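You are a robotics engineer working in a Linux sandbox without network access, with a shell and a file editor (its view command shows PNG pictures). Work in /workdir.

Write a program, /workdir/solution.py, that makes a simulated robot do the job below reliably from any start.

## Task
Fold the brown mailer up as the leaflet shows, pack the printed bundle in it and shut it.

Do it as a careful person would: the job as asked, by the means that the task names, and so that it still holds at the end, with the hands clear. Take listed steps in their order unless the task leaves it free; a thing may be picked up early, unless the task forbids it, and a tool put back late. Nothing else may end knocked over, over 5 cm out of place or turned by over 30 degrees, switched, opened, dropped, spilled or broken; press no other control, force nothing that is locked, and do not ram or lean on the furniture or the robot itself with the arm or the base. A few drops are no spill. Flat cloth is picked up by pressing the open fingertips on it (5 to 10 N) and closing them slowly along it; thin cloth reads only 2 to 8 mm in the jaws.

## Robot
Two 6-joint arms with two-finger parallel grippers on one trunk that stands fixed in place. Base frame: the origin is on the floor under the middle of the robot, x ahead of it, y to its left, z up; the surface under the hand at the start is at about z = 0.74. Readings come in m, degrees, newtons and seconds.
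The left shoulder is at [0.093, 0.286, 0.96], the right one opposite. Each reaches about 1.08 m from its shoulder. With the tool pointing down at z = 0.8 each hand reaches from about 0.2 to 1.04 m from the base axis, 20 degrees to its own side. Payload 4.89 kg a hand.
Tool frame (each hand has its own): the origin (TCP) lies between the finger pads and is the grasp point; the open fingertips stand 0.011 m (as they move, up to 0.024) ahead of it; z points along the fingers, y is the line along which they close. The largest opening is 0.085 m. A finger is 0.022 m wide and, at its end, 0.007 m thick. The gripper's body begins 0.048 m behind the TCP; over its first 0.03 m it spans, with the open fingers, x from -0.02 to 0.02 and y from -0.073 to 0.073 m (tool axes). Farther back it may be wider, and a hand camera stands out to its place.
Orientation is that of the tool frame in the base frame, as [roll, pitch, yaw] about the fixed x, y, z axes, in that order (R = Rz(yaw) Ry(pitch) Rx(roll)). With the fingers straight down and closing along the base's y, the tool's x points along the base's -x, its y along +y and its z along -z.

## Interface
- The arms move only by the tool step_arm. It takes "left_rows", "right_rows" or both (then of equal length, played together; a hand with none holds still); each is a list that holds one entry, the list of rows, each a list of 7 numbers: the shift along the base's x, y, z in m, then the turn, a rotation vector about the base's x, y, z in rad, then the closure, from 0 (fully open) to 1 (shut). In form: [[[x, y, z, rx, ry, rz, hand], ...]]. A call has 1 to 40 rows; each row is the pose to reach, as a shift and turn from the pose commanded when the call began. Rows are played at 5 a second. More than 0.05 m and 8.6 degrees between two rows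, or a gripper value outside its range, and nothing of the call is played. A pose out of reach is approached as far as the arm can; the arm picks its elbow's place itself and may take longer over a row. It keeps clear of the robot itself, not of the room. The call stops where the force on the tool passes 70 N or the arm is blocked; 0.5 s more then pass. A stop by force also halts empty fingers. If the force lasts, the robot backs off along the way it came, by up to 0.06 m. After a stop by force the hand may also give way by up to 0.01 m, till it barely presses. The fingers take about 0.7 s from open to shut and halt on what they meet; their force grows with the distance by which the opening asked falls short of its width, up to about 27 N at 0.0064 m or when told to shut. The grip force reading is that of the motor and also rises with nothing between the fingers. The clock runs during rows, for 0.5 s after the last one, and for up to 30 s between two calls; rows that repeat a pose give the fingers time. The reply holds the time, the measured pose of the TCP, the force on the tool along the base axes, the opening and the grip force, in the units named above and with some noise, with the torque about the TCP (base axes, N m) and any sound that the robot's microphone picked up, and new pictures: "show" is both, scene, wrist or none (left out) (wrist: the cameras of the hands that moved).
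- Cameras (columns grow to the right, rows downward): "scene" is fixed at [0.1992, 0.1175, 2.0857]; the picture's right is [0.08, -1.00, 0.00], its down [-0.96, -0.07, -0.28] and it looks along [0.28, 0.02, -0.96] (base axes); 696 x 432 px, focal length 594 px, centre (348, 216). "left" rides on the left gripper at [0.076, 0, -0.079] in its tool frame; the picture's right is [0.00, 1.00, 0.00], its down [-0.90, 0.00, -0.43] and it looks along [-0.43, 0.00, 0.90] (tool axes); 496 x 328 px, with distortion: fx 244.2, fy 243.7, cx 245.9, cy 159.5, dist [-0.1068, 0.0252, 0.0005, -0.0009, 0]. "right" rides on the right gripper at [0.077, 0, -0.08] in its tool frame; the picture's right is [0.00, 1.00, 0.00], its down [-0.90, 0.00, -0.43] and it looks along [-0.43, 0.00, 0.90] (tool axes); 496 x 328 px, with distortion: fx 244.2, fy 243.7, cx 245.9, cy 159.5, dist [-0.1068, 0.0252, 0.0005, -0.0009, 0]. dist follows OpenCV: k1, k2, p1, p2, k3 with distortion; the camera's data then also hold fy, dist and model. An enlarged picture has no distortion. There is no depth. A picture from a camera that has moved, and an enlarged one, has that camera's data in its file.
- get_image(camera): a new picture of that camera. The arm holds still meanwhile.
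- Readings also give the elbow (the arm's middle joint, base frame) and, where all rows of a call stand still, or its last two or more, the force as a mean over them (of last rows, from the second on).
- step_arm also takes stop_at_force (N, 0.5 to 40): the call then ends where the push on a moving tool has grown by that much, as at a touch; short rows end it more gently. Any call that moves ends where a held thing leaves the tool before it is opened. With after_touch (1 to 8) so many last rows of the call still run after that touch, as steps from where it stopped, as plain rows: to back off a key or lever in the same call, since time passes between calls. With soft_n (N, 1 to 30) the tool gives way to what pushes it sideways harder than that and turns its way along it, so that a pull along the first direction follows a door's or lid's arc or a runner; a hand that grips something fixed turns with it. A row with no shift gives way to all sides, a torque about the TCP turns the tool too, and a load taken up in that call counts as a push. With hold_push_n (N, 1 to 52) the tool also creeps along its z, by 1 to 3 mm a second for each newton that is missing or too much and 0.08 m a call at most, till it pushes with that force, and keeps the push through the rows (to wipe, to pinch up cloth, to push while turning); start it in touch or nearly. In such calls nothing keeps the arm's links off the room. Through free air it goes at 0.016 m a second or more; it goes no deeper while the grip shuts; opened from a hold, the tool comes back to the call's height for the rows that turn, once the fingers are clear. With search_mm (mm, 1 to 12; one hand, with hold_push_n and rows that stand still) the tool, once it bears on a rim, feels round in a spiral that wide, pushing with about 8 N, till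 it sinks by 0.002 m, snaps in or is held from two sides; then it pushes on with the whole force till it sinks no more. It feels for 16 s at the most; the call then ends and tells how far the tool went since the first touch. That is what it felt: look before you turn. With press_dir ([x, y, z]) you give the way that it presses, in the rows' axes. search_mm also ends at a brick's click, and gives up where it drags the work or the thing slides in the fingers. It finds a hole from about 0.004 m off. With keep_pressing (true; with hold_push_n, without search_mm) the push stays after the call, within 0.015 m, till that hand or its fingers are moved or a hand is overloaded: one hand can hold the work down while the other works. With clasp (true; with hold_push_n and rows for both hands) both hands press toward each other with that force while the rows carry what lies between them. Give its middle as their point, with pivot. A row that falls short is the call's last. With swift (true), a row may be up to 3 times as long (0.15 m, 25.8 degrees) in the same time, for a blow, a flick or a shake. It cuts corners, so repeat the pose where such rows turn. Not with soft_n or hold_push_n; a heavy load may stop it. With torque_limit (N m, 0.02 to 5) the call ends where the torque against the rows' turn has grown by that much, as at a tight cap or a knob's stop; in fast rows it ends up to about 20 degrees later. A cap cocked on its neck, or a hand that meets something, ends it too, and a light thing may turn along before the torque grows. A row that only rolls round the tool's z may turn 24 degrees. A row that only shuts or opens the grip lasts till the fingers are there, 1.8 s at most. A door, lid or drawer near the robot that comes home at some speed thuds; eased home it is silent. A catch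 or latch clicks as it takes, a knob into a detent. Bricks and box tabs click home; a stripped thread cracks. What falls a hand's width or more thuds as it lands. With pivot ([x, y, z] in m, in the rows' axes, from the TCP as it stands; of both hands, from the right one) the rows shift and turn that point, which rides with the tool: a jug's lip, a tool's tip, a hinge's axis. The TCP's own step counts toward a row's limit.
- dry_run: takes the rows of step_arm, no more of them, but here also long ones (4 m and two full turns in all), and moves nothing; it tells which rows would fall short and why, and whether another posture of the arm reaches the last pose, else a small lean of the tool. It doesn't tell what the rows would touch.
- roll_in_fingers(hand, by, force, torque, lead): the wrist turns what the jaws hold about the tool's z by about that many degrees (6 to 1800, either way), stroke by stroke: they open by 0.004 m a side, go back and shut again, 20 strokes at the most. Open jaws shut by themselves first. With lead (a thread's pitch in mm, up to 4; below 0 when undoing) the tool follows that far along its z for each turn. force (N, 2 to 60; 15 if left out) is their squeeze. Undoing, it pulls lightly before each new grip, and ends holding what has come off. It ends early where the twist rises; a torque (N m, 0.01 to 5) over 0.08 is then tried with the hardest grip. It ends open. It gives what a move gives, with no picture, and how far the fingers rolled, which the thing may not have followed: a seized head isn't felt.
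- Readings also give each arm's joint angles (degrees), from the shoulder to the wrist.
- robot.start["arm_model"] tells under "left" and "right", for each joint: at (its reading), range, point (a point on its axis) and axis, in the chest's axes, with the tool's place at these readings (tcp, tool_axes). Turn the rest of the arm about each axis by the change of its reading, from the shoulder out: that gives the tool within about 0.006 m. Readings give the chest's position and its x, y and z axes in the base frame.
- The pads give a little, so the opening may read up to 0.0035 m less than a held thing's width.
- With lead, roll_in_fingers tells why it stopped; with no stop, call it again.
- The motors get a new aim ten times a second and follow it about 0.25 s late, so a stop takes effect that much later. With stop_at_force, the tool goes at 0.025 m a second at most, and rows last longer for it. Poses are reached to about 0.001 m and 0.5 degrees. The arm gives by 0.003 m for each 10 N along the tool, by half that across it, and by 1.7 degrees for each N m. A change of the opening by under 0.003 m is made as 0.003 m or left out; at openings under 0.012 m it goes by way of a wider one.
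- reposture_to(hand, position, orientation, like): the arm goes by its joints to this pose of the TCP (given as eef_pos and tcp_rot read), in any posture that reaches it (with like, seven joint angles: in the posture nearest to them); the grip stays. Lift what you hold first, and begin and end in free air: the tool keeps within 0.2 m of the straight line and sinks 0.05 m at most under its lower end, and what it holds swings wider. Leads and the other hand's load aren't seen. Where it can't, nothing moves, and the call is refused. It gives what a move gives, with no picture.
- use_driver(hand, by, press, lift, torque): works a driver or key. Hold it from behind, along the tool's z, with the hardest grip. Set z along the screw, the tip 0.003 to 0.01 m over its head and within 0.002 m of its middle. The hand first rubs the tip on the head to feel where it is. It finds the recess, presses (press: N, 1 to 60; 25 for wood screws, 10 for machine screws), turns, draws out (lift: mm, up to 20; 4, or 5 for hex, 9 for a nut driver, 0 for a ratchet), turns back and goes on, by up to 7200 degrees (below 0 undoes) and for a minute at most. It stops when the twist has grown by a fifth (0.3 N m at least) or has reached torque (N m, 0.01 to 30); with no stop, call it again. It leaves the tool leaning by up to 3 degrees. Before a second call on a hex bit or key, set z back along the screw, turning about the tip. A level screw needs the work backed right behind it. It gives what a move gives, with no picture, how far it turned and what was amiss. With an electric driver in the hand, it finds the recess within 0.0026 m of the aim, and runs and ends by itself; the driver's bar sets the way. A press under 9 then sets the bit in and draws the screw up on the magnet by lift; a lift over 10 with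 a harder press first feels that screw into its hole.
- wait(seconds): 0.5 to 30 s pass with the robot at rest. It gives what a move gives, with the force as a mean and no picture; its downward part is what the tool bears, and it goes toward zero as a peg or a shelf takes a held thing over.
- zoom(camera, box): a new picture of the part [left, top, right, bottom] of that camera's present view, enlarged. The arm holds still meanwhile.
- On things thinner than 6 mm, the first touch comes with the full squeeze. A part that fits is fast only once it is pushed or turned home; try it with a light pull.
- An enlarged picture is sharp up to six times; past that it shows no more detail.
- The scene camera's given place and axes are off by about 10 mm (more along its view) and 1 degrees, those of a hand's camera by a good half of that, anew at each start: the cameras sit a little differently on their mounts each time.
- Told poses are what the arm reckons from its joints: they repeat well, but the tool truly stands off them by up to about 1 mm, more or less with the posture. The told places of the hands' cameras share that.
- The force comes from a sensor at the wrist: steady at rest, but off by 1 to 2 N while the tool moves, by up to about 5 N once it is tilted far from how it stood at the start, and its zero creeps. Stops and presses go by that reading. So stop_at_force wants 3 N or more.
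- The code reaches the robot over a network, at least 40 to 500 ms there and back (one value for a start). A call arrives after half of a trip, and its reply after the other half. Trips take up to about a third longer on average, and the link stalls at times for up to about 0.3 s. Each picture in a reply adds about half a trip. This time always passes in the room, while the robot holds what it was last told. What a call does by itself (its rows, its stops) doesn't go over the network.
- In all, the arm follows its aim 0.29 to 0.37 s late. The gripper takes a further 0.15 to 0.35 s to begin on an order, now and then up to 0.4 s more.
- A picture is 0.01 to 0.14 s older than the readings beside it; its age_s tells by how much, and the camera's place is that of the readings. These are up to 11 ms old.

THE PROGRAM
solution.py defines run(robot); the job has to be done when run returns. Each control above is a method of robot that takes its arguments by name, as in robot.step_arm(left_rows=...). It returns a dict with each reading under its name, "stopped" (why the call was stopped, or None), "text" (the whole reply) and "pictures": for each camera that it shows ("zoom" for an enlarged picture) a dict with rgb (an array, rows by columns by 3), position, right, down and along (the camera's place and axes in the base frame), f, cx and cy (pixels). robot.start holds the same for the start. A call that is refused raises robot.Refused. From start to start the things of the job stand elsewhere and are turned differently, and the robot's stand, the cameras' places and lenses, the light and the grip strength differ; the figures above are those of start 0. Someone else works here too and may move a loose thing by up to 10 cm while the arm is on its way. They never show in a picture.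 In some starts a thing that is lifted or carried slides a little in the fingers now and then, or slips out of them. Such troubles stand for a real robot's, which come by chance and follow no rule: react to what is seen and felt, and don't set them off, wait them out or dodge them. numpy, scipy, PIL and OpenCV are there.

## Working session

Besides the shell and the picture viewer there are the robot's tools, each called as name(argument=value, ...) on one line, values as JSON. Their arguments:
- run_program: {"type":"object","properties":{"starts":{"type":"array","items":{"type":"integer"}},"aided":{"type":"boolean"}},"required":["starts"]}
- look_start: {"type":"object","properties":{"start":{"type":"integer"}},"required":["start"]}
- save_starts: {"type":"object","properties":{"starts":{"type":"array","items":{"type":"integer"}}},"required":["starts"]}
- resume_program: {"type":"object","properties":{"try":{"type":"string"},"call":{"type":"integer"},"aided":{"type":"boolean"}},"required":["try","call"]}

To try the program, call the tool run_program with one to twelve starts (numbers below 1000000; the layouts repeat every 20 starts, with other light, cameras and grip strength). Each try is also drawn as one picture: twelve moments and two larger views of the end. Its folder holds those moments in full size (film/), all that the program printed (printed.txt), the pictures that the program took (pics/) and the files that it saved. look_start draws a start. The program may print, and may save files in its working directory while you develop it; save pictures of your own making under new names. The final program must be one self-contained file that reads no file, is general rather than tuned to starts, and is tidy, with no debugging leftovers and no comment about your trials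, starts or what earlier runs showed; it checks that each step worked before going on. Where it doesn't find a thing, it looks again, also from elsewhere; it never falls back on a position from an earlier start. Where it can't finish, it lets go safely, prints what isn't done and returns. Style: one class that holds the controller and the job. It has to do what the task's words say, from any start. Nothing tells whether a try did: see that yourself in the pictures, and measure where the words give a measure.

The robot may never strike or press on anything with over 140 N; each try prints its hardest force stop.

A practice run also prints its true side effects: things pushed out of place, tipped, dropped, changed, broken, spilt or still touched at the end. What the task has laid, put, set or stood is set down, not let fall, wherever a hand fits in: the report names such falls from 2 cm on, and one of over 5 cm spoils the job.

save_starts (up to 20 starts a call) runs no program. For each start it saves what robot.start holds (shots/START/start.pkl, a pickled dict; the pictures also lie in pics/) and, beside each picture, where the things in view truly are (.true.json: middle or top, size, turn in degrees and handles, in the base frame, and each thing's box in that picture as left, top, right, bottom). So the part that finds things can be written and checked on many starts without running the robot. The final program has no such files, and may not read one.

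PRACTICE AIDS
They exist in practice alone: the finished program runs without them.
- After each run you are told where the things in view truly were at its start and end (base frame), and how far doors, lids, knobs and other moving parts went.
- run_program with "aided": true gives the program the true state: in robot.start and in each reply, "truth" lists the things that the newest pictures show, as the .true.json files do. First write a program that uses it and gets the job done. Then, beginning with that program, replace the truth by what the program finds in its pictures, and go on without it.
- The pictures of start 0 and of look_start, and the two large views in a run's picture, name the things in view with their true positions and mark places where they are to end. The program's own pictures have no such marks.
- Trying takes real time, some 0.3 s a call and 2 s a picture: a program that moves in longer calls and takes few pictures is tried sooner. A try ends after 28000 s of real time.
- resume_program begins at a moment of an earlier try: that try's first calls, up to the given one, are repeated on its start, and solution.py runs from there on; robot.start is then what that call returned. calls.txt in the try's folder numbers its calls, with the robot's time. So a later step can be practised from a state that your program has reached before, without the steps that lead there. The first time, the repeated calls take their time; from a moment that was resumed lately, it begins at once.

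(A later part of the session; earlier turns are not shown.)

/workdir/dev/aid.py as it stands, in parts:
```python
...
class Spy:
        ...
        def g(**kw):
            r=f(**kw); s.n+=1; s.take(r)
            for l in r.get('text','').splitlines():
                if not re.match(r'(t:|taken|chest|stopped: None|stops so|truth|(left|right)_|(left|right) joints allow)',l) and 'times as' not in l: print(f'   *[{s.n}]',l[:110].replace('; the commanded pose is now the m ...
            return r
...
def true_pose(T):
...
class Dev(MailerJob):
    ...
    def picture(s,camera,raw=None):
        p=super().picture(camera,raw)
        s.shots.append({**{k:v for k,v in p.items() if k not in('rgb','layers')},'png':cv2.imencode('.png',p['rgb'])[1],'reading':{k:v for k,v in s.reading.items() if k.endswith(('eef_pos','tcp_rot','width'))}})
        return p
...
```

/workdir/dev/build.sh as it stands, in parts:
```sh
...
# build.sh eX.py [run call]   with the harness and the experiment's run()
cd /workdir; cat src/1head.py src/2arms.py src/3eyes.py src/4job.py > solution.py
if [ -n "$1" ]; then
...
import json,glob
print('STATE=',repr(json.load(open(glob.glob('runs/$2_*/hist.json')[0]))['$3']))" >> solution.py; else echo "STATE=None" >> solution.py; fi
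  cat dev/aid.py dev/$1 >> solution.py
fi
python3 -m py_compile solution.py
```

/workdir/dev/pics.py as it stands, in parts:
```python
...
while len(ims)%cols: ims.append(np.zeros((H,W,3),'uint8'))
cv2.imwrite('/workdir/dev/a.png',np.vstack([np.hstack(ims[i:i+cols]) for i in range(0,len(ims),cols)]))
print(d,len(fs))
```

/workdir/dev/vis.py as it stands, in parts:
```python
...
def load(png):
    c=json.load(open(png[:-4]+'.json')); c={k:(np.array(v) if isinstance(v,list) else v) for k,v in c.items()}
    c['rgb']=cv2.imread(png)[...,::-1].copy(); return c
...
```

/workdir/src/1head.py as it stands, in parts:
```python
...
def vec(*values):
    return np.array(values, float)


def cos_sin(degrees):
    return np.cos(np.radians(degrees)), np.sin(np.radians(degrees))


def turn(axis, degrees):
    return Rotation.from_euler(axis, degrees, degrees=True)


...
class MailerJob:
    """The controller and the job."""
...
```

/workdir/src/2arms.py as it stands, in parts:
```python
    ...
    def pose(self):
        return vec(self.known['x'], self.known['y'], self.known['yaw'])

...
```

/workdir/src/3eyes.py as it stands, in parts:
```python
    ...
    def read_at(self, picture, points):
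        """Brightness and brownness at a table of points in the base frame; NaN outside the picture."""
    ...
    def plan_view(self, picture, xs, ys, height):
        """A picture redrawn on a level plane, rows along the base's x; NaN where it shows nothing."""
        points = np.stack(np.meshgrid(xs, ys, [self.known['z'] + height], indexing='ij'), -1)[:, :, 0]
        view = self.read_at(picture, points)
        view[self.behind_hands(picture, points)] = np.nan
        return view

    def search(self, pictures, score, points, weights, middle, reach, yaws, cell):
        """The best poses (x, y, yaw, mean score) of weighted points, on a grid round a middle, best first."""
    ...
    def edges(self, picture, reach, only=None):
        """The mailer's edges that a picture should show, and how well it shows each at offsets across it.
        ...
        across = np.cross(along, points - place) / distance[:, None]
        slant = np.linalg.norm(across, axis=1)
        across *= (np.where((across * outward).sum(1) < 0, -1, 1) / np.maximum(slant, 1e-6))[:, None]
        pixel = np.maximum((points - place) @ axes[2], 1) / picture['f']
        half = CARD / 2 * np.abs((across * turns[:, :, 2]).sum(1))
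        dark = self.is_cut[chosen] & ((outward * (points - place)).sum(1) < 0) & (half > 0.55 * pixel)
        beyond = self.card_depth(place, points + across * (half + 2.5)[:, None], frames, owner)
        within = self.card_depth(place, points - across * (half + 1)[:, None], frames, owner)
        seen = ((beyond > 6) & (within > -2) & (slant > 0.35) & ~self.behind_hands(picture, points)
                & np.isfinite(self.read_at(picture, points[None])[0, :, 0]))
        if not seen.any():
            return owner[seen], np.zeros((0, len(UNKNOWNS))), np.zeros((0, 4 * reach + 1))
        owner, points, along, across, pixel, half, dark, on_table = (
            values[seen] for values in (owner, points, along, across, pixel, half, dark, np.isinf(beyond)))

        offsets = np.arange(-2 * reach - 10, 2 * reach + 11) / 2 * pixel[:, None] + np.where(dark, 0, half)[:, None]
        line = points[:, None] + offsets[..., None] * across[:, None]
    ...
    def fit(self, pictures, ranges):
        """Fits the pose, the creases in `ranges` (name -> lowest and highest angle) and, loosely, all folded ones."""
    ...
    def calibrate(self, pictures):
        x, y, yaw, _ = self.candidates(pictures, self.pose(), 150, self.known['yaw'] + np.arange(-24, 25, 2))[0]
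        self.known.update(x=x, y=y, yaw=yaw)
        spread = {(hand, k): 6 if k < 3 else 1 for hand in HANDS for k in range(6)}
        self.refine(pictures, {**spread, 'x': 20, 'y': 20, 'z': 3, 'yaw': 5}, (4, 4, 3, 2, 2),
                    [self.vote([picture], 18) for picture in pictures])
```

run_program(starts=[12,19,0], aided=true)

```text
start 12: the program ran to its end; ended at 19 s after 15 calls; force stops 0; side effects: none; picture: runs/044_start12/film.png
truly, at the start (base frame, m): brown mailer middle [0.365, 0.148, 0.741], turned -118.0 degrees; printed bundle middle [0.488, -0.154, 0.766], turned 165.0 degrees; brown mailer inside top [0.368, 0.147, 0.743], turned -118.0 degrees; bundle board middle [0.488, -0.154, 0.743], turned 75.0 degrees; brown mailer right lid wing middle [0.438, -0.044, 0.741], turned to 0.0 degrees (shut 90.0, open 0.0); brown mailer tuck flap middle [0.565, 0.041, 0.741], turned to -0.0 degrees (shut 90.0, open 0.0); brown mailer lid middle [0.501, 0.076, 0.741], turned to -0.0 degrees (shut 90.0, open 0.0); mailer leaflet middle [0.736, 0.259, 0.873], turned -77.0 degrees; brown mailer right back ear middle [0.363, -0.017, 0.741], turned to 0.0 degrees (shut 90.0, open 0.0); brown mailer back wall middle [0.434, 0.112, 0.741], turned to -0.0 degrees (shut 90.0, open 0.0); brown mailer left inner wall middle [0.465, 0.336, 0.741], turned to 0.0 degrees (shut 90.0, open 0.0); brown mailer left wall top middle [0.452, 0.311, 0.741], turned to 0.0 degrees (shut 90.0, open 0.0); brown mailer left back ear middle [0.501, 0.241, 0.741], turned to 0.0 degrees (shut 90.0, open 0.0); brown mailer left outer wall middle [0.438, 0.284, 0.741], turned to -0.0 degrees (shut 90.0, open 0.0); brown mailer left lid wing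 middle [0.566, 0.194, 0.741], turned to 0.0 degrees (shut 90.0, open 0.0); brown mailer right outer wall middle [0.292, 0.013, 0.741], turned to -0.0 degrees (shut 90.0, open 0.0)
truly, at the end (base frame, m): brown mailer middle [0.365, 0.148, 0.741], turned -118.0 degrees; printed bundle middle [0.488, -0.154, 0.766], turned 165.0 degrees; brown mailer inside top [0.368, 0.147, 0.743], turned -118.0 degrees; brown mailer right back ear middle [0.363, -0.017, 0.741], turned to 0.0 degrees (shut 90.0, open 0.0); brown mailer left front ear middle [0.366, 0.314, 0.741], turned to -0.0 degrees (shut 90.0, open 0.0); brown mailer right wall top middle [0.278, -0.014, 0.741], turned to 0.0 degrees (shut 90.0, open 0.0); brown mailer right outer wall middle [0.292, 0.013, 0.741], turned to -0.0 degrees (shut 90.0, open 0.0); brown mailer right inner wall middle [0.264, -0.039, 0.741], turned to 0.0 degrees (shut 90.0, open 0.0); brown mailer right lid wing middle [0.438, -0.044, 0.741], turned to 0.0 degrees (shut 90.0, open 0.0); brown mailer left outer wall middle [0.438, 0.284, 0.741], turned to -0.0 degrees (shut 90.0, open 0.0); brown mailer left wall top middle [0.452, 0.311, 0.741], turned to 0.0 degrees (shut 90.0, open 0.0); brown mailer left inner wall middle [0.465, 0.336, 0.741], turned to 0.0 degrees (shut 90.0, open 0.0); brown mailer right front ear middle [0.228, 0.056, 0.741], turned to -0.0 degrees (shut 90.0, open 0.0); brown mailer front wall middle [0.296, 0.185, 0.741], turned to 0.0 degrees (shut 90.0, open 0.0); bundle board middle [0.488, -0.154, 0.743], turned 75.0 degrees; brown mailer back wall middle [0.434, 0.112, 0.741], turned to -0.0 degrees (shut 90.0, open 0.0)
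truly, parts that move: brown mailer right lid wing turns from 90 (shut) to 0 (open) degrees: 0 at the start, 0 to 0 on the way, 0 at the end; brown mailer tuck flap turns from 90 (shut) to 0 (open) degrees: -0 at the start, -0 to -0 on the way, -0 at the end; brown mailer lid turns from 90 (shut) to 0 (open) degrees: -0 at the start, -0 to -0 on the way, -0 at the end; brown mailer right back ear turns from 90 (shut) to 0 (open) degrees: 0 at the start, 0 to 0 on the way, 0 at the end; brown mailer back wall turns from 90 (shut) to 0 (open) degrees: -0 at the start, -0 to -0 on the way, -0 at the end; brown mailer left inner wall turns from 90 (shut) to 0 (open) degrees: 0 at the start, 0 to 0 on the way, 0 at the end; brown mailer left wall top turns from 90 (shut) to 0 (open) degrees: 0 at the start, 0 to 0 on the way, 0 at the end; brown mailer left back ear turns from 90 (shut) to 0 (open) degrees: 0 at the start, 0 to 0 on the way, 0 at the end
survey err [-0.5 -0.  -0.2] z 740.3 [ 1.9 -0.5 -1.9 -0.1 -0.3 -0.1] [-3.2 -3.8 -0.2 -0.   0.1 -0.5]
26.119024753570557

start 19: the program ran to its end; ended at 18 s after 15 calls; force stops 0; side effects: none; picture: runs/044_start19/film.png
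truly, at the start (base frame, m): brown mailer middle [0.337, 0.202, 0.741], turned -106.0 degrees; printed bundle middle [0.485, -0.169, 0.766], turned 44.0 degrees; brown mailer inside top [0.341, 0.201, 0.743], turned -106.0 degrees; brown mailer left lid wing middle [0.524, 0.288, 0.741], turned to 0.0 degrees (shut 90.0, open 0.0); bundle board middle [0.485, -0.169, 0.743], turned -46.0 degrees; brown mailer left back ear middle [0.452, 0.32, 0.741], turned to 0.0 degrees (shut 90.0, open 0.0); brown mailer right lid wing middle [0.448, 0.028, 0.741], turned to 0.0 degrees (shut 90.0, open 0.0); brown mailer left inner wall middle [0.397, 0.406, 0.741], turned to 0.0 degrees (shut 90.0, open 0.0); brown mailer left wall top middle [0.389, 0.378, 0.741], turned to 0.0 degrees (shut 90.0, open 0.0); brown mailer left outer wall middle [0.381, 0.35, 0.741], turned to -0.0 degrees (shut 90.0, open 0.0); mailer leaflet middle [0.758, 0.137, 0.873], turned -88.0 degrees; brown mailer tuck flap middle [0.555, 0.138, 0.741], turned to -0.0 degrees (shut 90.0, open 0.0); brown mailer right back ear middle [0.369, 0.04, 0.741], turned to 0.0 degrees (shut 90.0, open 0.0); brown mailer lid middle [0.485, 0.158, 0.741], turned to -0.0 degrees (shut 90.0, open 0.0); brown mailer left front ear middle [0.305, 0.364, 0.741], turned to -0.0 degrees (shut 90.0, open 0.0); brown mailer back wall middle [0.412, 0.18, 0.741], turned to -0.0 degrees (shut 90.0, open 0.0)
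truly, at the end (base frame, m): brown mailer middle [0.337, 0.202, 0.741], turned -106.0 degrees; printed bundle middle [0.485, -0.169, 0.766], turned 44.0 degrees; brown mailer inside top [0.341, 0.201, 0.743], turned -106.0 degrees; brown mailer left wall top middle [0.389, 0.378, 0.741], turned to 0.0 degrees (shut 90.0, open 0.0); brown mailer right back ear middle [0.369, 0.04, 0.741], turned to 0.0 degrees (shut 90.0, open 0.0); brown mailer left inner wall middle [0.397, 0.406, 0.741], turned to 0.0 degrees (shut 90.0, open 0.0); brown mailer left outer wall middle [0.381, 0.35, 0.741], turned to -0.0 degrees (shut 90.0, open 0.0); brown mailer left front ear middle [0.305, 0.364, 0.741], turned to -0.0 degrees (shut 90.0, open 0.0); brown mailer right wall top middle [0.285, 0.026, 0.741], turned to 0.0 degrees (shut 90.0, open 0.0); brown mailer right inner wall middle [0.277, -0.002, 0.741], turned to 0.0 degrees (shut 90.0, open 0.0); brown mailer right outer wall middle [0.293, 0.054, 0.741], turned to -0.0 degrees (shut 90.0, open 0.0); brown mailer right lid wing middle [0.448, 0.028, 0.741], turned to 0.0 degrees (shut 90.0, open 0.0); brown mailer left back ear middle [0.452, 0.32, 0.741], turned to 0.0 degrees (shut 90.0, open 0.0); brown mailer right front ear middle [0.222, 0.083, 0.741], turned to -0.0 degrees (shut 90.0, open 0.0); brown mailer back wall middle [0.412, 0.18, 0.741], turned to -0.0 degrees (shut 90.0, open 0.0); brown mailer front wall middle [0.262, 0.224, 0.741], turned to 0.0 degrees (shut 90.0, open 0.0)
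truly, parts that move: brown mailer left lid wing turns from 90 (shut) to 0 (open) degrees: 0 at the start, 0 to 0 on the way, 0 at the end; brown mailer left back ear turns from 90 (shut) to 0 (open) degrees: 0 at the start, 0 to 0 on the way, 0 at the end; brown mailer right lid wing turns from 90 (shut) to 0 (open) degrees: 0 at the start, 0 to 0 on the way, 0 at the end; brown mailer left inner wall turns from 90 (shut) to 0 (open) degrees: 0 at the start, 0 to 0 on the way, 0 at the end; brown mailer left wall top turns from 90 (shut) to 0 (open) degrees: 0 at the start, 0 to 0 on the way, 0 at the end; brown mailer left outer wall turns from 90 (shut) to 0 (open) degrees: -0 at the start, -0 to -0 on the way, -0 at the end; brown mailer tuck flap turns from 90 (shut) to 0 (open) degrees: -0 at the start, -0 to -0 on the way, -0 at the end; brown mailer right back ear turns from 90 (shut) to 0 (open) degrees: 0 at the start, 0 to 0 on the way, 0 at the end
survey err [ 0.   0.7 -0.4] z 738.1 [ 1.7 -4.9 -2.  -0.2 -0.8  0.3] [-2.4  3.2  5.1 -0.3 -0.5 -0.3]
25.652294874191284

start 0: the program ran to its end; ended at 21 s after 15 calls; force stops 0; side effects: none; picture: runs/044_start0/film.png
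truly, at the start (base frame, m): brown mailer middle [0.491, 0.186, 0.741], turned -111.0 degrees; printed bundle middle [0.544, -0.158, 0.766], turned 76.0 degrees; brown mailer inside top [0.495, 0.185, 0.743], turned -111.0 degrees; bundle board middle [0.544, -0.158, 0.743], turned -14.0 degrees; brown mailer right lid wing middle [0.586, 0.004, 0.741], turned to 0.0 degrees (shut 90.0, open 0.0); brown mailer right back ear middle [0.509, 0.022, 0.741], turned to 0.0 degrees (shut 90.0, open 0.0); brown mailer right inner wall middle [0.413, -0.012, 0.741], turned to 0.0 degrees (shut 90.0, open 0.0); brown mailer right wall top middle [0.424, 0.015, 0.741], turned to 0.0 degrees (shut 90.0, open 0.0); brown mailer right outer wall middle [0.435, 0.043, 0.741], turned to -0.0 degrees (shut 90.0, open 0.0); brown mailer left front ear middle [0.473, 0.35, 0.741], turned to -0.0 degrees (shut 90.0, open 0.0); brown mailer left wall top middle [0.558, 0.357, 0.741], turned to 0.0 degrees (shut 90.0, open 0.0); brown mailer left inner wall middle [0.569, 0.384, 0.741], turned to 0.0 degrees (shut 90.0, open 0.0); brown mailer left outer wall middle [0.547, 0.33, 0.741], turned to -0.0 degrees (shut 90.0, open 0.0); brown mailer left back ear middle [0.616, 0.294, 0.741], turned to 0.0 degrees (shut 90.0, open 0.0); brown mailer lid middle [0.635, 0.13, 0.741], turned to -0.0 degrees (shut 90.0, open 0.0); brown mailer right front ear middle [0.366, 0.078, 0.741], turned to -0.0 degrees (shut 90.0, open 0.0)
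truly, at the end (base frame, m): brown mailer middle [0.491, 0.186, 0.741], turned -111.0 degrees; printed bundle middle [0.544, -0.158, 0.766], turned 76.0 degrees; brown mailer inside top [0.495, 0.185, 0.743], turned -111.0 degrees; brown mailer right back ear middle [0.509, 0.022, 0.741], turned to 0.0 degrees (shut 90.0, open 0.0); brown mailer left front ear middle [0.473, 0.35, 0.741], turned to -0.0 degrees (shut 90.0, open 0.0); brown mailer right wall top middle [0.424, 0.015, 0.741], turned to 0.0 degrees (shut 90.0, open 0.0); brown mailer right outer wall middle [0.435, 0.043, 0.741], turned to -0.0 degrees (shut 90.0, open 0.0); brown mailer right inner wall middle [0.413, -0.012, 0.741], turned to 0.0 degrees (shut 90.0, open 0.0); brown mailer left wall top middle [0.558, 0.357, 0.741], turned to 0.0 degrees (shut 90.0, open 0.0); brown mailer left inner wall middle [0.569, 0.384, 0.741], turned to 0.0 degrees (shut 90.0, open 0.0); brown mailer left outer wall middle [0.547, 0.33, 0.741], turned to -0.0 degrees (shut 90.0, open 0.0); brown mailer right lid wing middle [0.586, 0.004, 0.741], turned to 0.0 degrees (shut 90.0, open 0.0); brown mailer right front ear middle [0.366, 0.078, 0.741], turned to -0.0 degrees (shut 90.0, open 0.0); brown mailer left back ear middle [0.616, 0.294, 0.741], turned to 0.0 degrees (shut 90.0, open 0.0); bundle board middle [0.544, -0.158, 0.743], turned -14.0 degrees; brown mailer back wall middle [0.564, 0.158, 0.741], turned to -0.0 degrees (shut 90.0, open 0.0)
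truly, parts that move: brown mailer right lid wing turns from 90 (shut) to 0 (open) degrees: 0 at the start, 0 to 0 on the way, 0 at the end; brown mailer right back ear turns from 90 (shut) to 0 (open) degrees: 0 at the start, 0 to 0 on the way, 0 at the end; brown mailer right inner wall turns from 90 (shut) to 0 (open) degrees: 0 at the start, 0 to 0 on the way, 0 at the end; brown mailer right wall top turns from 90 (shut) to 0 (open) degrees: 0 at the start, 0 to 0 on the way, 0 at the end; brown mailer right outer wall turns from 90 (shut) to 0 (open) degrees: -0 at the start, -0 to -0 on the way, -0 at the end; brown mailer left front ear turns from 90 (shut) to 0 (open) degrees: -0 at the start, -0 to -0 on the way, -0 at the end; brown mailer left wall top turns from 90 (shut) to 0 (open) degrees: 0 at the start, 0 to 0 on the way, 0 at the end; brown mailer left inner wall turns from 90 (shut) to 0 (open) degrees: 0 at the start, 0 to 0 on the way, 0 at the end
survey err [ 1.   0.8 -0.2] z 740.6 [  3.3  -4.7 -15.8  -0.2   0.4   0.2] [-1.5  0.3 -3.3  0.2 -0.4 -0.2]
27.008437395095825
```

```bash
cd /workdir && cat > dev/off.py <<'EOF'
"offline helpers: load logged looks, draw the model"
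import sys,pickle,glob,time,types,os
src=''.join(open(f'/workdir/src/{n}.py').read() for n in ('1head','2arms','3eyes','4job'))+'\nSTATE=None\n'+open('/workdir/dev/aid.py').read()
exec(compile(src,'sol','exec'),globals())
class R0: Refused=Exception; start=pickle.load(open('/workdir/shots/4/start.pkl','rb'))
def job():
    return MailerJob(R0())
def pics(s,L):
    out=[]
    for p in L['shots']:
        s.reading=p['reading']; out.append(MailerJob.picture(s,p['camera'],{**p,'rgb':cv2.imdecode(p['png'],1)}))
    return out
def looks(run): return [pickle.load(open(f,'rb')) for f in sorted(glob.glob(f'/workdir/runs/{run}/look*.pkl'))]
def uv(s,p,P):
    h,w=p['rgb'].shape[:2]; g=np.dstack(np.meshgrid(np.arange(w),np.arange(h))).astype('f4')
    return s.read_at({**p,'layers':g},P[None])[0]
def draw(s,p,k=2,mask=True):
    im=p['rgb'][...,::-1].astype(float); im=np.clip(im*min(2,125/im.mean()),0,255).astype('uint8'); im=cv2.resize(im,None,fx=k,fy=k,interpolation=cv2.INTER_CUBIC)
    got=[]; o=s.read_at
    def spy(pic,pts):
        got.append(pts); return o(pic,pts)
    s.read_at=spy; own,mo,ma=s.edges(p,1); del s.read_at
    if len(own):
        line=got[-2]; Q=uv(s,p,line[:,line.shape[1]//2])
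        for q,m in zip(Q,ma.max(1)):
            if np.isfinite(q).all(): cv2.circle(im,(int((q[0]+.5)*k),int((q[1]+.5)*k)),1,(0,255,0) if m>.3 else (0,0,255),-1)
    return im
def sheet(ims,cols=2,f='/workdir/dev/a.png'):
    h=max(i.shape[0] for i in ims); w=max(i.shape[1] for i in ims)
    ims=[cv2.copyMakeBorder(i,0,h-i.shape[0],0,w-i.shape[1],0) for i in ims]
    while len(ims)%cols: ims.append(ims[0]*0)
    cv2.imwrite(f,np.vstack([np.hstack(ims[i:i+cols]) for i in range(0,len(ims),cols)]))
EOF
cat > dev/t.py <<'EOF'
from off import *
s=job(); L=looks('044_start12')[0]; P=pics(s,L)[3:]; s.known=dict(L['after'])
sheet([draw(s,P[i],1.3) for i in (0,1,2,3,5,6,7,8,9)],3)
for run in ('044_start12','044_start19','044_start0'):
    L=looks(run)[0]; P=pics(s,L)[3:]; s.known=dict(L['after']); out=[]
    for p in P:
        o,mo,ma=s.edges(p,2); off=np.arange(-4,5)/2; d=(ma**4@off)/(ma**4+1e-9).sum(1); g=ma.max(1)>.3
        out.append(f'{len(o)}/{g.mean():.2f}/{np.median(d[g]):+.2f}/{np.std(d[g]):.2f}')
    print(*out)
EOF
cd dev && python3 t.py
```

```text
156/0.99/-0.03/0.29 160/0.99/+0.01/0.30 238/0.99/-0.02/0.25 227/0.98/+0.05/0.35 123/0.98/-0.06/0.27 147/1.00/-0.01/0.30 301/0.84/+0.06/0.46 237/0.86/-0.08/0.39 224/0.94/-0.04/0.42 222/0.89/-0.07/0.30
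142/0.98/+0.10/0.28 128/0.99/+0.08/0.28 243/1.00/+0.08/0.25 217/0.97/+0.01/0.37 123/1.00/+0.14/0.30 126/1.00/-0.02/0.30 295/0.76/-0.07/0.43 253/0.78/+0.07/0.41 215/0.98/-0.01/0.28 179/0.98/-0.07/0.42
158/0.99/-0.04/0.33 156/0.97/+0.02/0.29 244/1.00/-0.03/0.32 226/0.97/+0.03/0.24 124/0.99/-0.13/0.32 147/0.95/-0.03/0.31 299/0.79/-0.04/0.39 241/0.83/-0.02/0.34 218/0.98/-0.00/0.25 202/0.97/-0.06/0.31
```

View /workdir/dev/a.png

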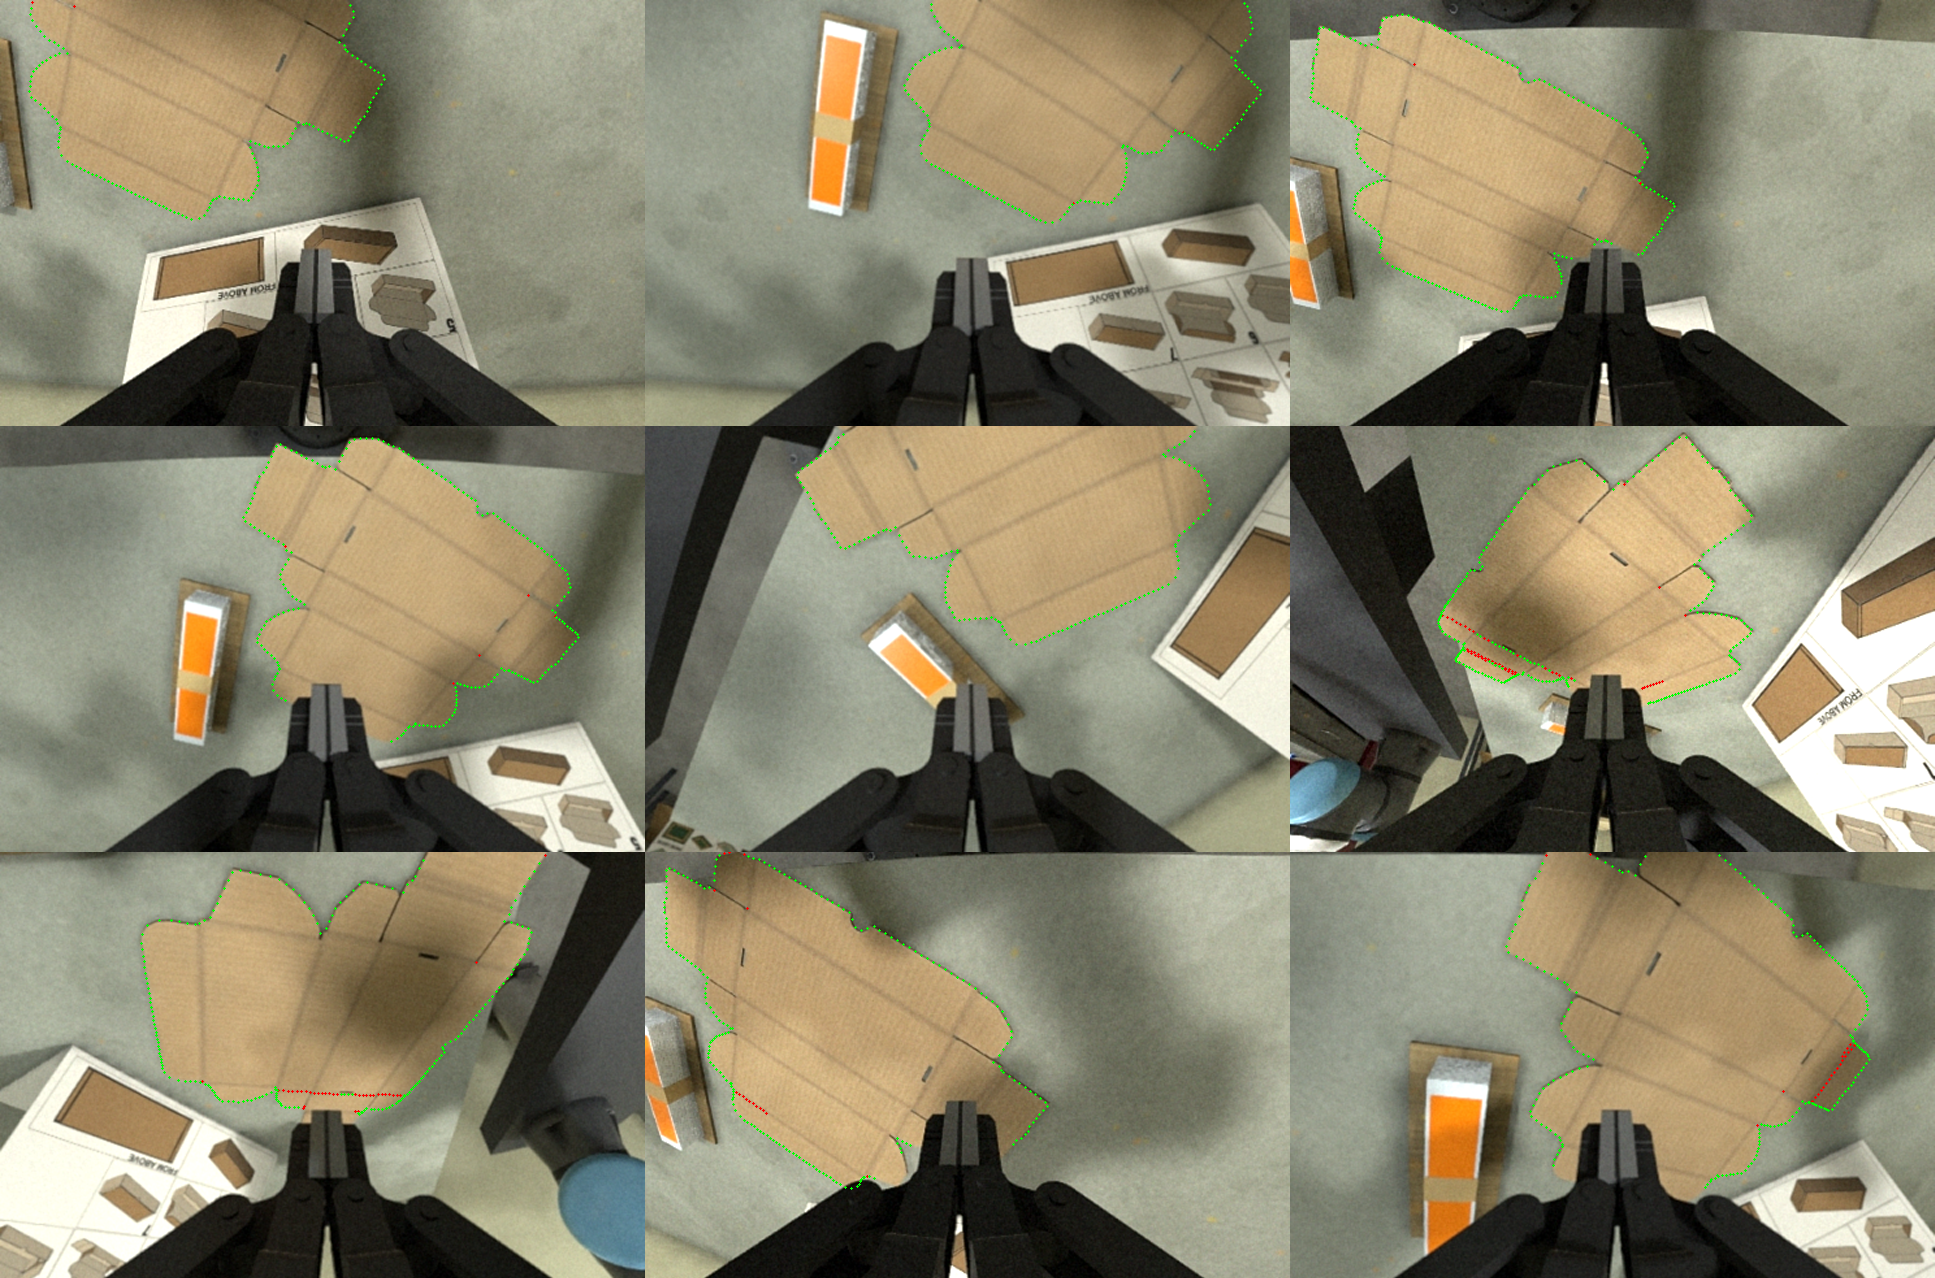

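```bash
cd /workdir && python3 - <<'EOF'
p='src/3eyes.py'; t=open(p).read()
t=t.replace("seen = ((beyond > 6) & (within > -2)","seen = ((beyond > np.where(self.is_cut[chosen], 6, 25)) & (within > -2)")
t=t.replace("'y': 20, 'z': 3, 'yaw': 5}","'y': 20, 'yaw': 5}")
t+='''    def border(self, pictures, way):
        """The nearest long line across the table before (-1) or behind (1) the mailer: its x at y = 0 and its slope."""
        xs, ys = self.known['x'] + way * np.arange(-150, 600, 2.0), np.arange(-320, 321, 8.0)
        views = np.array([self.plan_view(picture, xs, self.known['y'] + ys, 0) for picture in pictures])
        steps = np.tanh((views[:, 4:, :, 0] - views[:, :-4, :, 0]) * way / 0.3)
        steps[~(views[:, :-4, :, 1] < 0.4)] = np.nan
        steps = np.nansum(steps, 0) * way / np.maximum(np.isfinite(steps).sum(0), 1)
        rows, slopes = np.arange(85, 295), np.arange(-0.45, 0.451, 0.01) / (1 if way > 0 else 4)
        shear = np.round(way * slopes[:, None] * ys / 2).astype(int)
        score = np.abs(steps[rows[:, None, None] + shear, np.arange(len(ys))].mean(2))
        if score.max() < 0.15:
            return None
        first = np.argmax(score.max(1) > 0.7 * score.max())
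        row, slope = np.unravel_index(score[first:first + 4].argmax(), (4, len(slopes)))
        return xs[rows[first + row] + 2] - slopes[slope] * self.known['y'], slopes[slope]

    def label_pose(self, pictures, heights, middle=None, reach=30):
        """The bundle's (x, y, yaw, top's height, score), from the two orange fields on its top."""
        def orange(view):
            return np.clip(view[..., 1] - 2.0, -0.5, 0.5) * 2

        def fields(gap, height):
            inside = [(side * x, y) for side in (-1, 1) for x in np.linspace(14 + gap, 95 - gap, 9)
                      for y in (gap - 17.5, 0, 17.5 - gap)]
            outside = [(side * x, y) for side in (-1, 1) for x in np.linspace(14, 95, 9) for y in (-17.5 - gap, 17.5 + gap)]
            outside += [(side * x, y) for side in (-1, 1) for x in (14 - gap, 95 + gap) for y in (-12, 0, 12)]
            return (np.c_[inside + outside, np.full(len(inside + outside), height)],
                    np.r_[np.ones(len(inside)), -np.ones(len(outside))])

        middle = self.bundle if middle is None else middle
        fits = []
        for height in heights:
            rough = self.search(pictures, orange, *fields(7, height), middle, reach, np.arange(0, 180, 3), 4)[0]
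            fine = self.search(pictures, orange, *fields(1.5, height), rough, 10, rough[2] + np.arange(-4, 4.1, 0.5), 0.7)[0]
            fits.append((*fine[:3], height, fine[3]))
        return max(fits, key=lambda fit: fit[4])

'''
open(p,'w').write(t)
EOF
cat > dev/t.py <<'EOF'
from off import *
s=job(); ims=[]
for run in ('044_start12','044_start19','044_start0'):
    L=looks(run)[0]; P=pics(s,L)[3:]; s.known=dict(L['before']); s.known.update({k:L['after'][k]+5 for k in ('x','y')},yaw=L['after']['yaw']); s.calibrate(P)
    T=L['truth']; lf=T['mailer leaflet']; a=lf['yaw']+90; c,n=cos_sin(a); foot=vec(*lf['centre'][:2])*1000-96.5*vec(c,n)
    t=time.time(); b=s.label_pose(P,(40,46),(500,0),600)
    print(s.pose()-true_pose(T),'edge',np.round(s.border(P,-1),2),'leaf',np.round(s.border(P,1),2),'true %.0f %.2f'%(foot[0]+foot[1]*n/c,-n/c),vec(*b)*[1,1,1,1,100],T['printed bundle']['centre'],T['printed bundle']['yaw']%180,round(time.time()-t))
    for p in (P[1],P[3]):
        X,Y=np.meshgrid(np.arange(-130,130,.4),np.arange(-35,35,.4)); W=turn('z',b[2]).apply(np.c_[X.ravel(),Y.ravel(),0*X.ravel()])+(*vec(*T['printed bundle']['centre'][:2])*1000,786)
        v=s.read_at(p,W.reshape(*X.shape,3)); im=np.nan_to_num(np.dstack([(v[...,0]-3.5)*120,v[...,1]*40+30,v[...,1]*40+30])).clip(0,255).astype('uint8').copy()
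        im[::3,::25]=255; im[13::25,::3]=255; ims.append(im)
    print('  along',np.round(v[87,25:325:12,1],1)); print('  across',np.round(v[25:88:3,450,1],1))
sheet(ims,2)
EOF
cd dev && python3 t.py
```

```text
[-0.5  0.  -0.2] edge [164.8  -0. ] leaf [702.1  -0.2] true 697 -0.23 [ 486.6 -153.4  165.    46.    84. ] [0.488, -0.154, 0.766] 165.0 4
  along [-0.1 -0.1 -0.2 -0.3 -0.1  1.   3.5  5.4  5.7  5.7  5.7  5.7  5.8  6.2  6.   5.9  5.9  5.7  5.6  5.6  5.7  5.3  2.9  1.4  1.1]
  across [ 0.1 -0.  -0.   0.1  0.4  1.   1.9  3.1  4.1  4.9  5.3  5.5  5.6  5.7  5.7  5.7  5.7  5.7  5.7  5.8  5.9]
[ 0.3  0.7 -0.4] edge [165.8  -0. ] leaf [669.4  -0. ] true 666 -0.03 [ 481.9 -168.7   43.5   46.    66.5] [0.485, -0.169, 0.766] 44.0 4
  along [-0.1 -0.1 -0.3 -0.4  0.1  3.   3.8  4.   4.   4.2  4.1  4.2  4.2  4.2  4.1  4.3  4.3  4.4  4.3  4.2  4.2  3.4  1.4  1.   1. ]
  across [-0.1 -0.   0.   0.1  0.2  0.4  0.7  1.   1.6  2.2  2.9  3.5  4.1  4.4  4.6  4.8  4.8  4.8  4.8  4.8  4.7]
[ 0.8  0.7 -0.2] edge [328.1  -0. ] leaf [740.4   0.2] true 736 0.21 [ 543.3 -156.2   76.    46.    58.5] [0.544, -0.158, 0.766] 76.0 4
  along [-0.1 -0.1 -0.3 -0.4 -0.3  0.9  3.8  4.4  4.4  4.4  4.4  4.4  4.5  4.4  4.5  4.6  4.6  4.5  4.5  4.6  4.6  4.4  2.4  1.2  1.1]
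  across [-0.   0.   0.1  0.2  0.4  0.7  1.2  1.8  2.5  3.4  4.2  4.8  5.2  5.5  5.5  5.5  5.5  5.5  5.5  5.5  5.6]
```

View /workdir/dev/a.png

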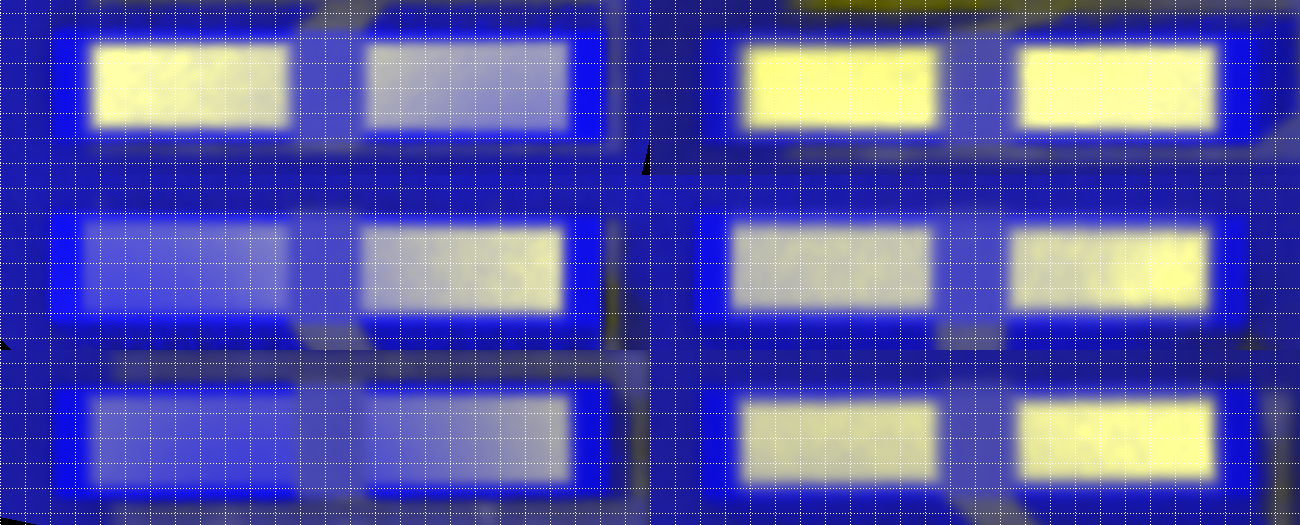

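```bash
cd /workdir && python3 - <<'EOF'
p='src/3eyes.py'; t=open(p).read()
t=t.replace("""        if score.max() < 0.15:
            return None
        first = np.argmax(score.max(1) > 0.7 * score.max())
""","""        self.dbg = score.max(1)
        if score.max() < 0.25:
            return None
        first = np.argmax(score.max(1) > 0.25)
""")
t=t.replace("return np.clip(view[..., 1] - 2.0, -0.5, 0.5) * 2","return np.tanh(view[..., 1] / 4) * 2 - 0.5")
a=t.index("            inside = [(side * x, y)"); b=t.index("            return (np.c_[inside")
t=t[:a]+"""            rim = [(side * x, y * 17, 0, y) for side in (-1, 1) for x in np.linspace(22, 88, 8) for y in (-1, 1)]
            rim = vec(*rim, *((side * 95, y, side, 0) for side in (-1, 1) for y in np.linspace(-10, 10, 6)))
            inside, outside = list(rim[:, :2] - gap * rim[:, 2:]), list(rim[:, :2] + gap * rim[:, 2:])
"""+t[b:]
t=t.replace("*fields(1.5, height)","*fields(2, height)")
open(p,'w').write(t)
EOF
cat > dev/t.py <<'EOF'
from off import *
s=job(); ims=[]
for run in ('044_start12','044_start19','044_start0'):
    L=looks(run)[0]; P=pics(s,L)[3:]; s.known=dict(L['before']); s.known.update({k:L['after'][k]+5 for k in ('x','y')},yaw=L['after']['yaw']); s.calibrate(P)
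    T=L['truth']; b=s.label_pose(P,(40,46),(500,0),600)
    print('edge',np.round(s.border(P,-1),2),(s.dbg[:120].reshape(-1,4).max(1)*100).astype(int)); print('leaf',np.round(s.border(P,1),2),(s.dbg[90:].reshape(-1,4).max(1)*100).astype(int));print(vec(*b)*[1,1,1,1,100],T['printed bundle']['centre'],T['printed bundle']['yaw']%180)
EOF
cd dev && python3 t.py
```

```text
edge [225.3   0. ] [ 4  4  4  3  3  2  1  2  2  5 10 15 17 22 41 29 22 26 31 28 40 85 86 34 28 21 18 14 14 27]
leaf [698.6  -0.2] [15 15 18 18 17 16 16 14 13 16 21 48 54 22 27 26 16 11 11 11 10  9  9  9 10 12 11 13 13 13]
[ 485.9 -153.4  165.    46.    45.8] [0.488, -0.154, 0.766] 165.0
edge [224.3   0. ] [ 2  3  4  3  3  3 10 13 13 18 40 44 23 20 29 27 31 62 79 44 28 18 19 16 14 22 29 64 73 39]
leaf [669.4  -0. ] [ 4  4  4  4  5  6  6  7  7  9 10 12 15 21 50 57 30 21 28 28 26 19 18 14 10 10 11 11 11 10]
[ 481.9 -168.    44.    46.    36.5] [0.485, -0.169, 0.766] 44.0
edge [330.1  -0. ] [ 4  2  2  2  3  3  2  3  4  3  5  4  5  7 10 16 34 80 65 22 15 11  7  5  8 14 14  6  7  6]
leaf [740.4   0.2] [ 3  4  7  7  6  7  8 10 18 22 54 36 17 25 21 21  9  8  7  7  6  6  8  8  8  9  9 10 16 14]
[ 543.3 -156.    76.    46.    39.4] [0.544, -0.158, 0.766] 76.0
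```

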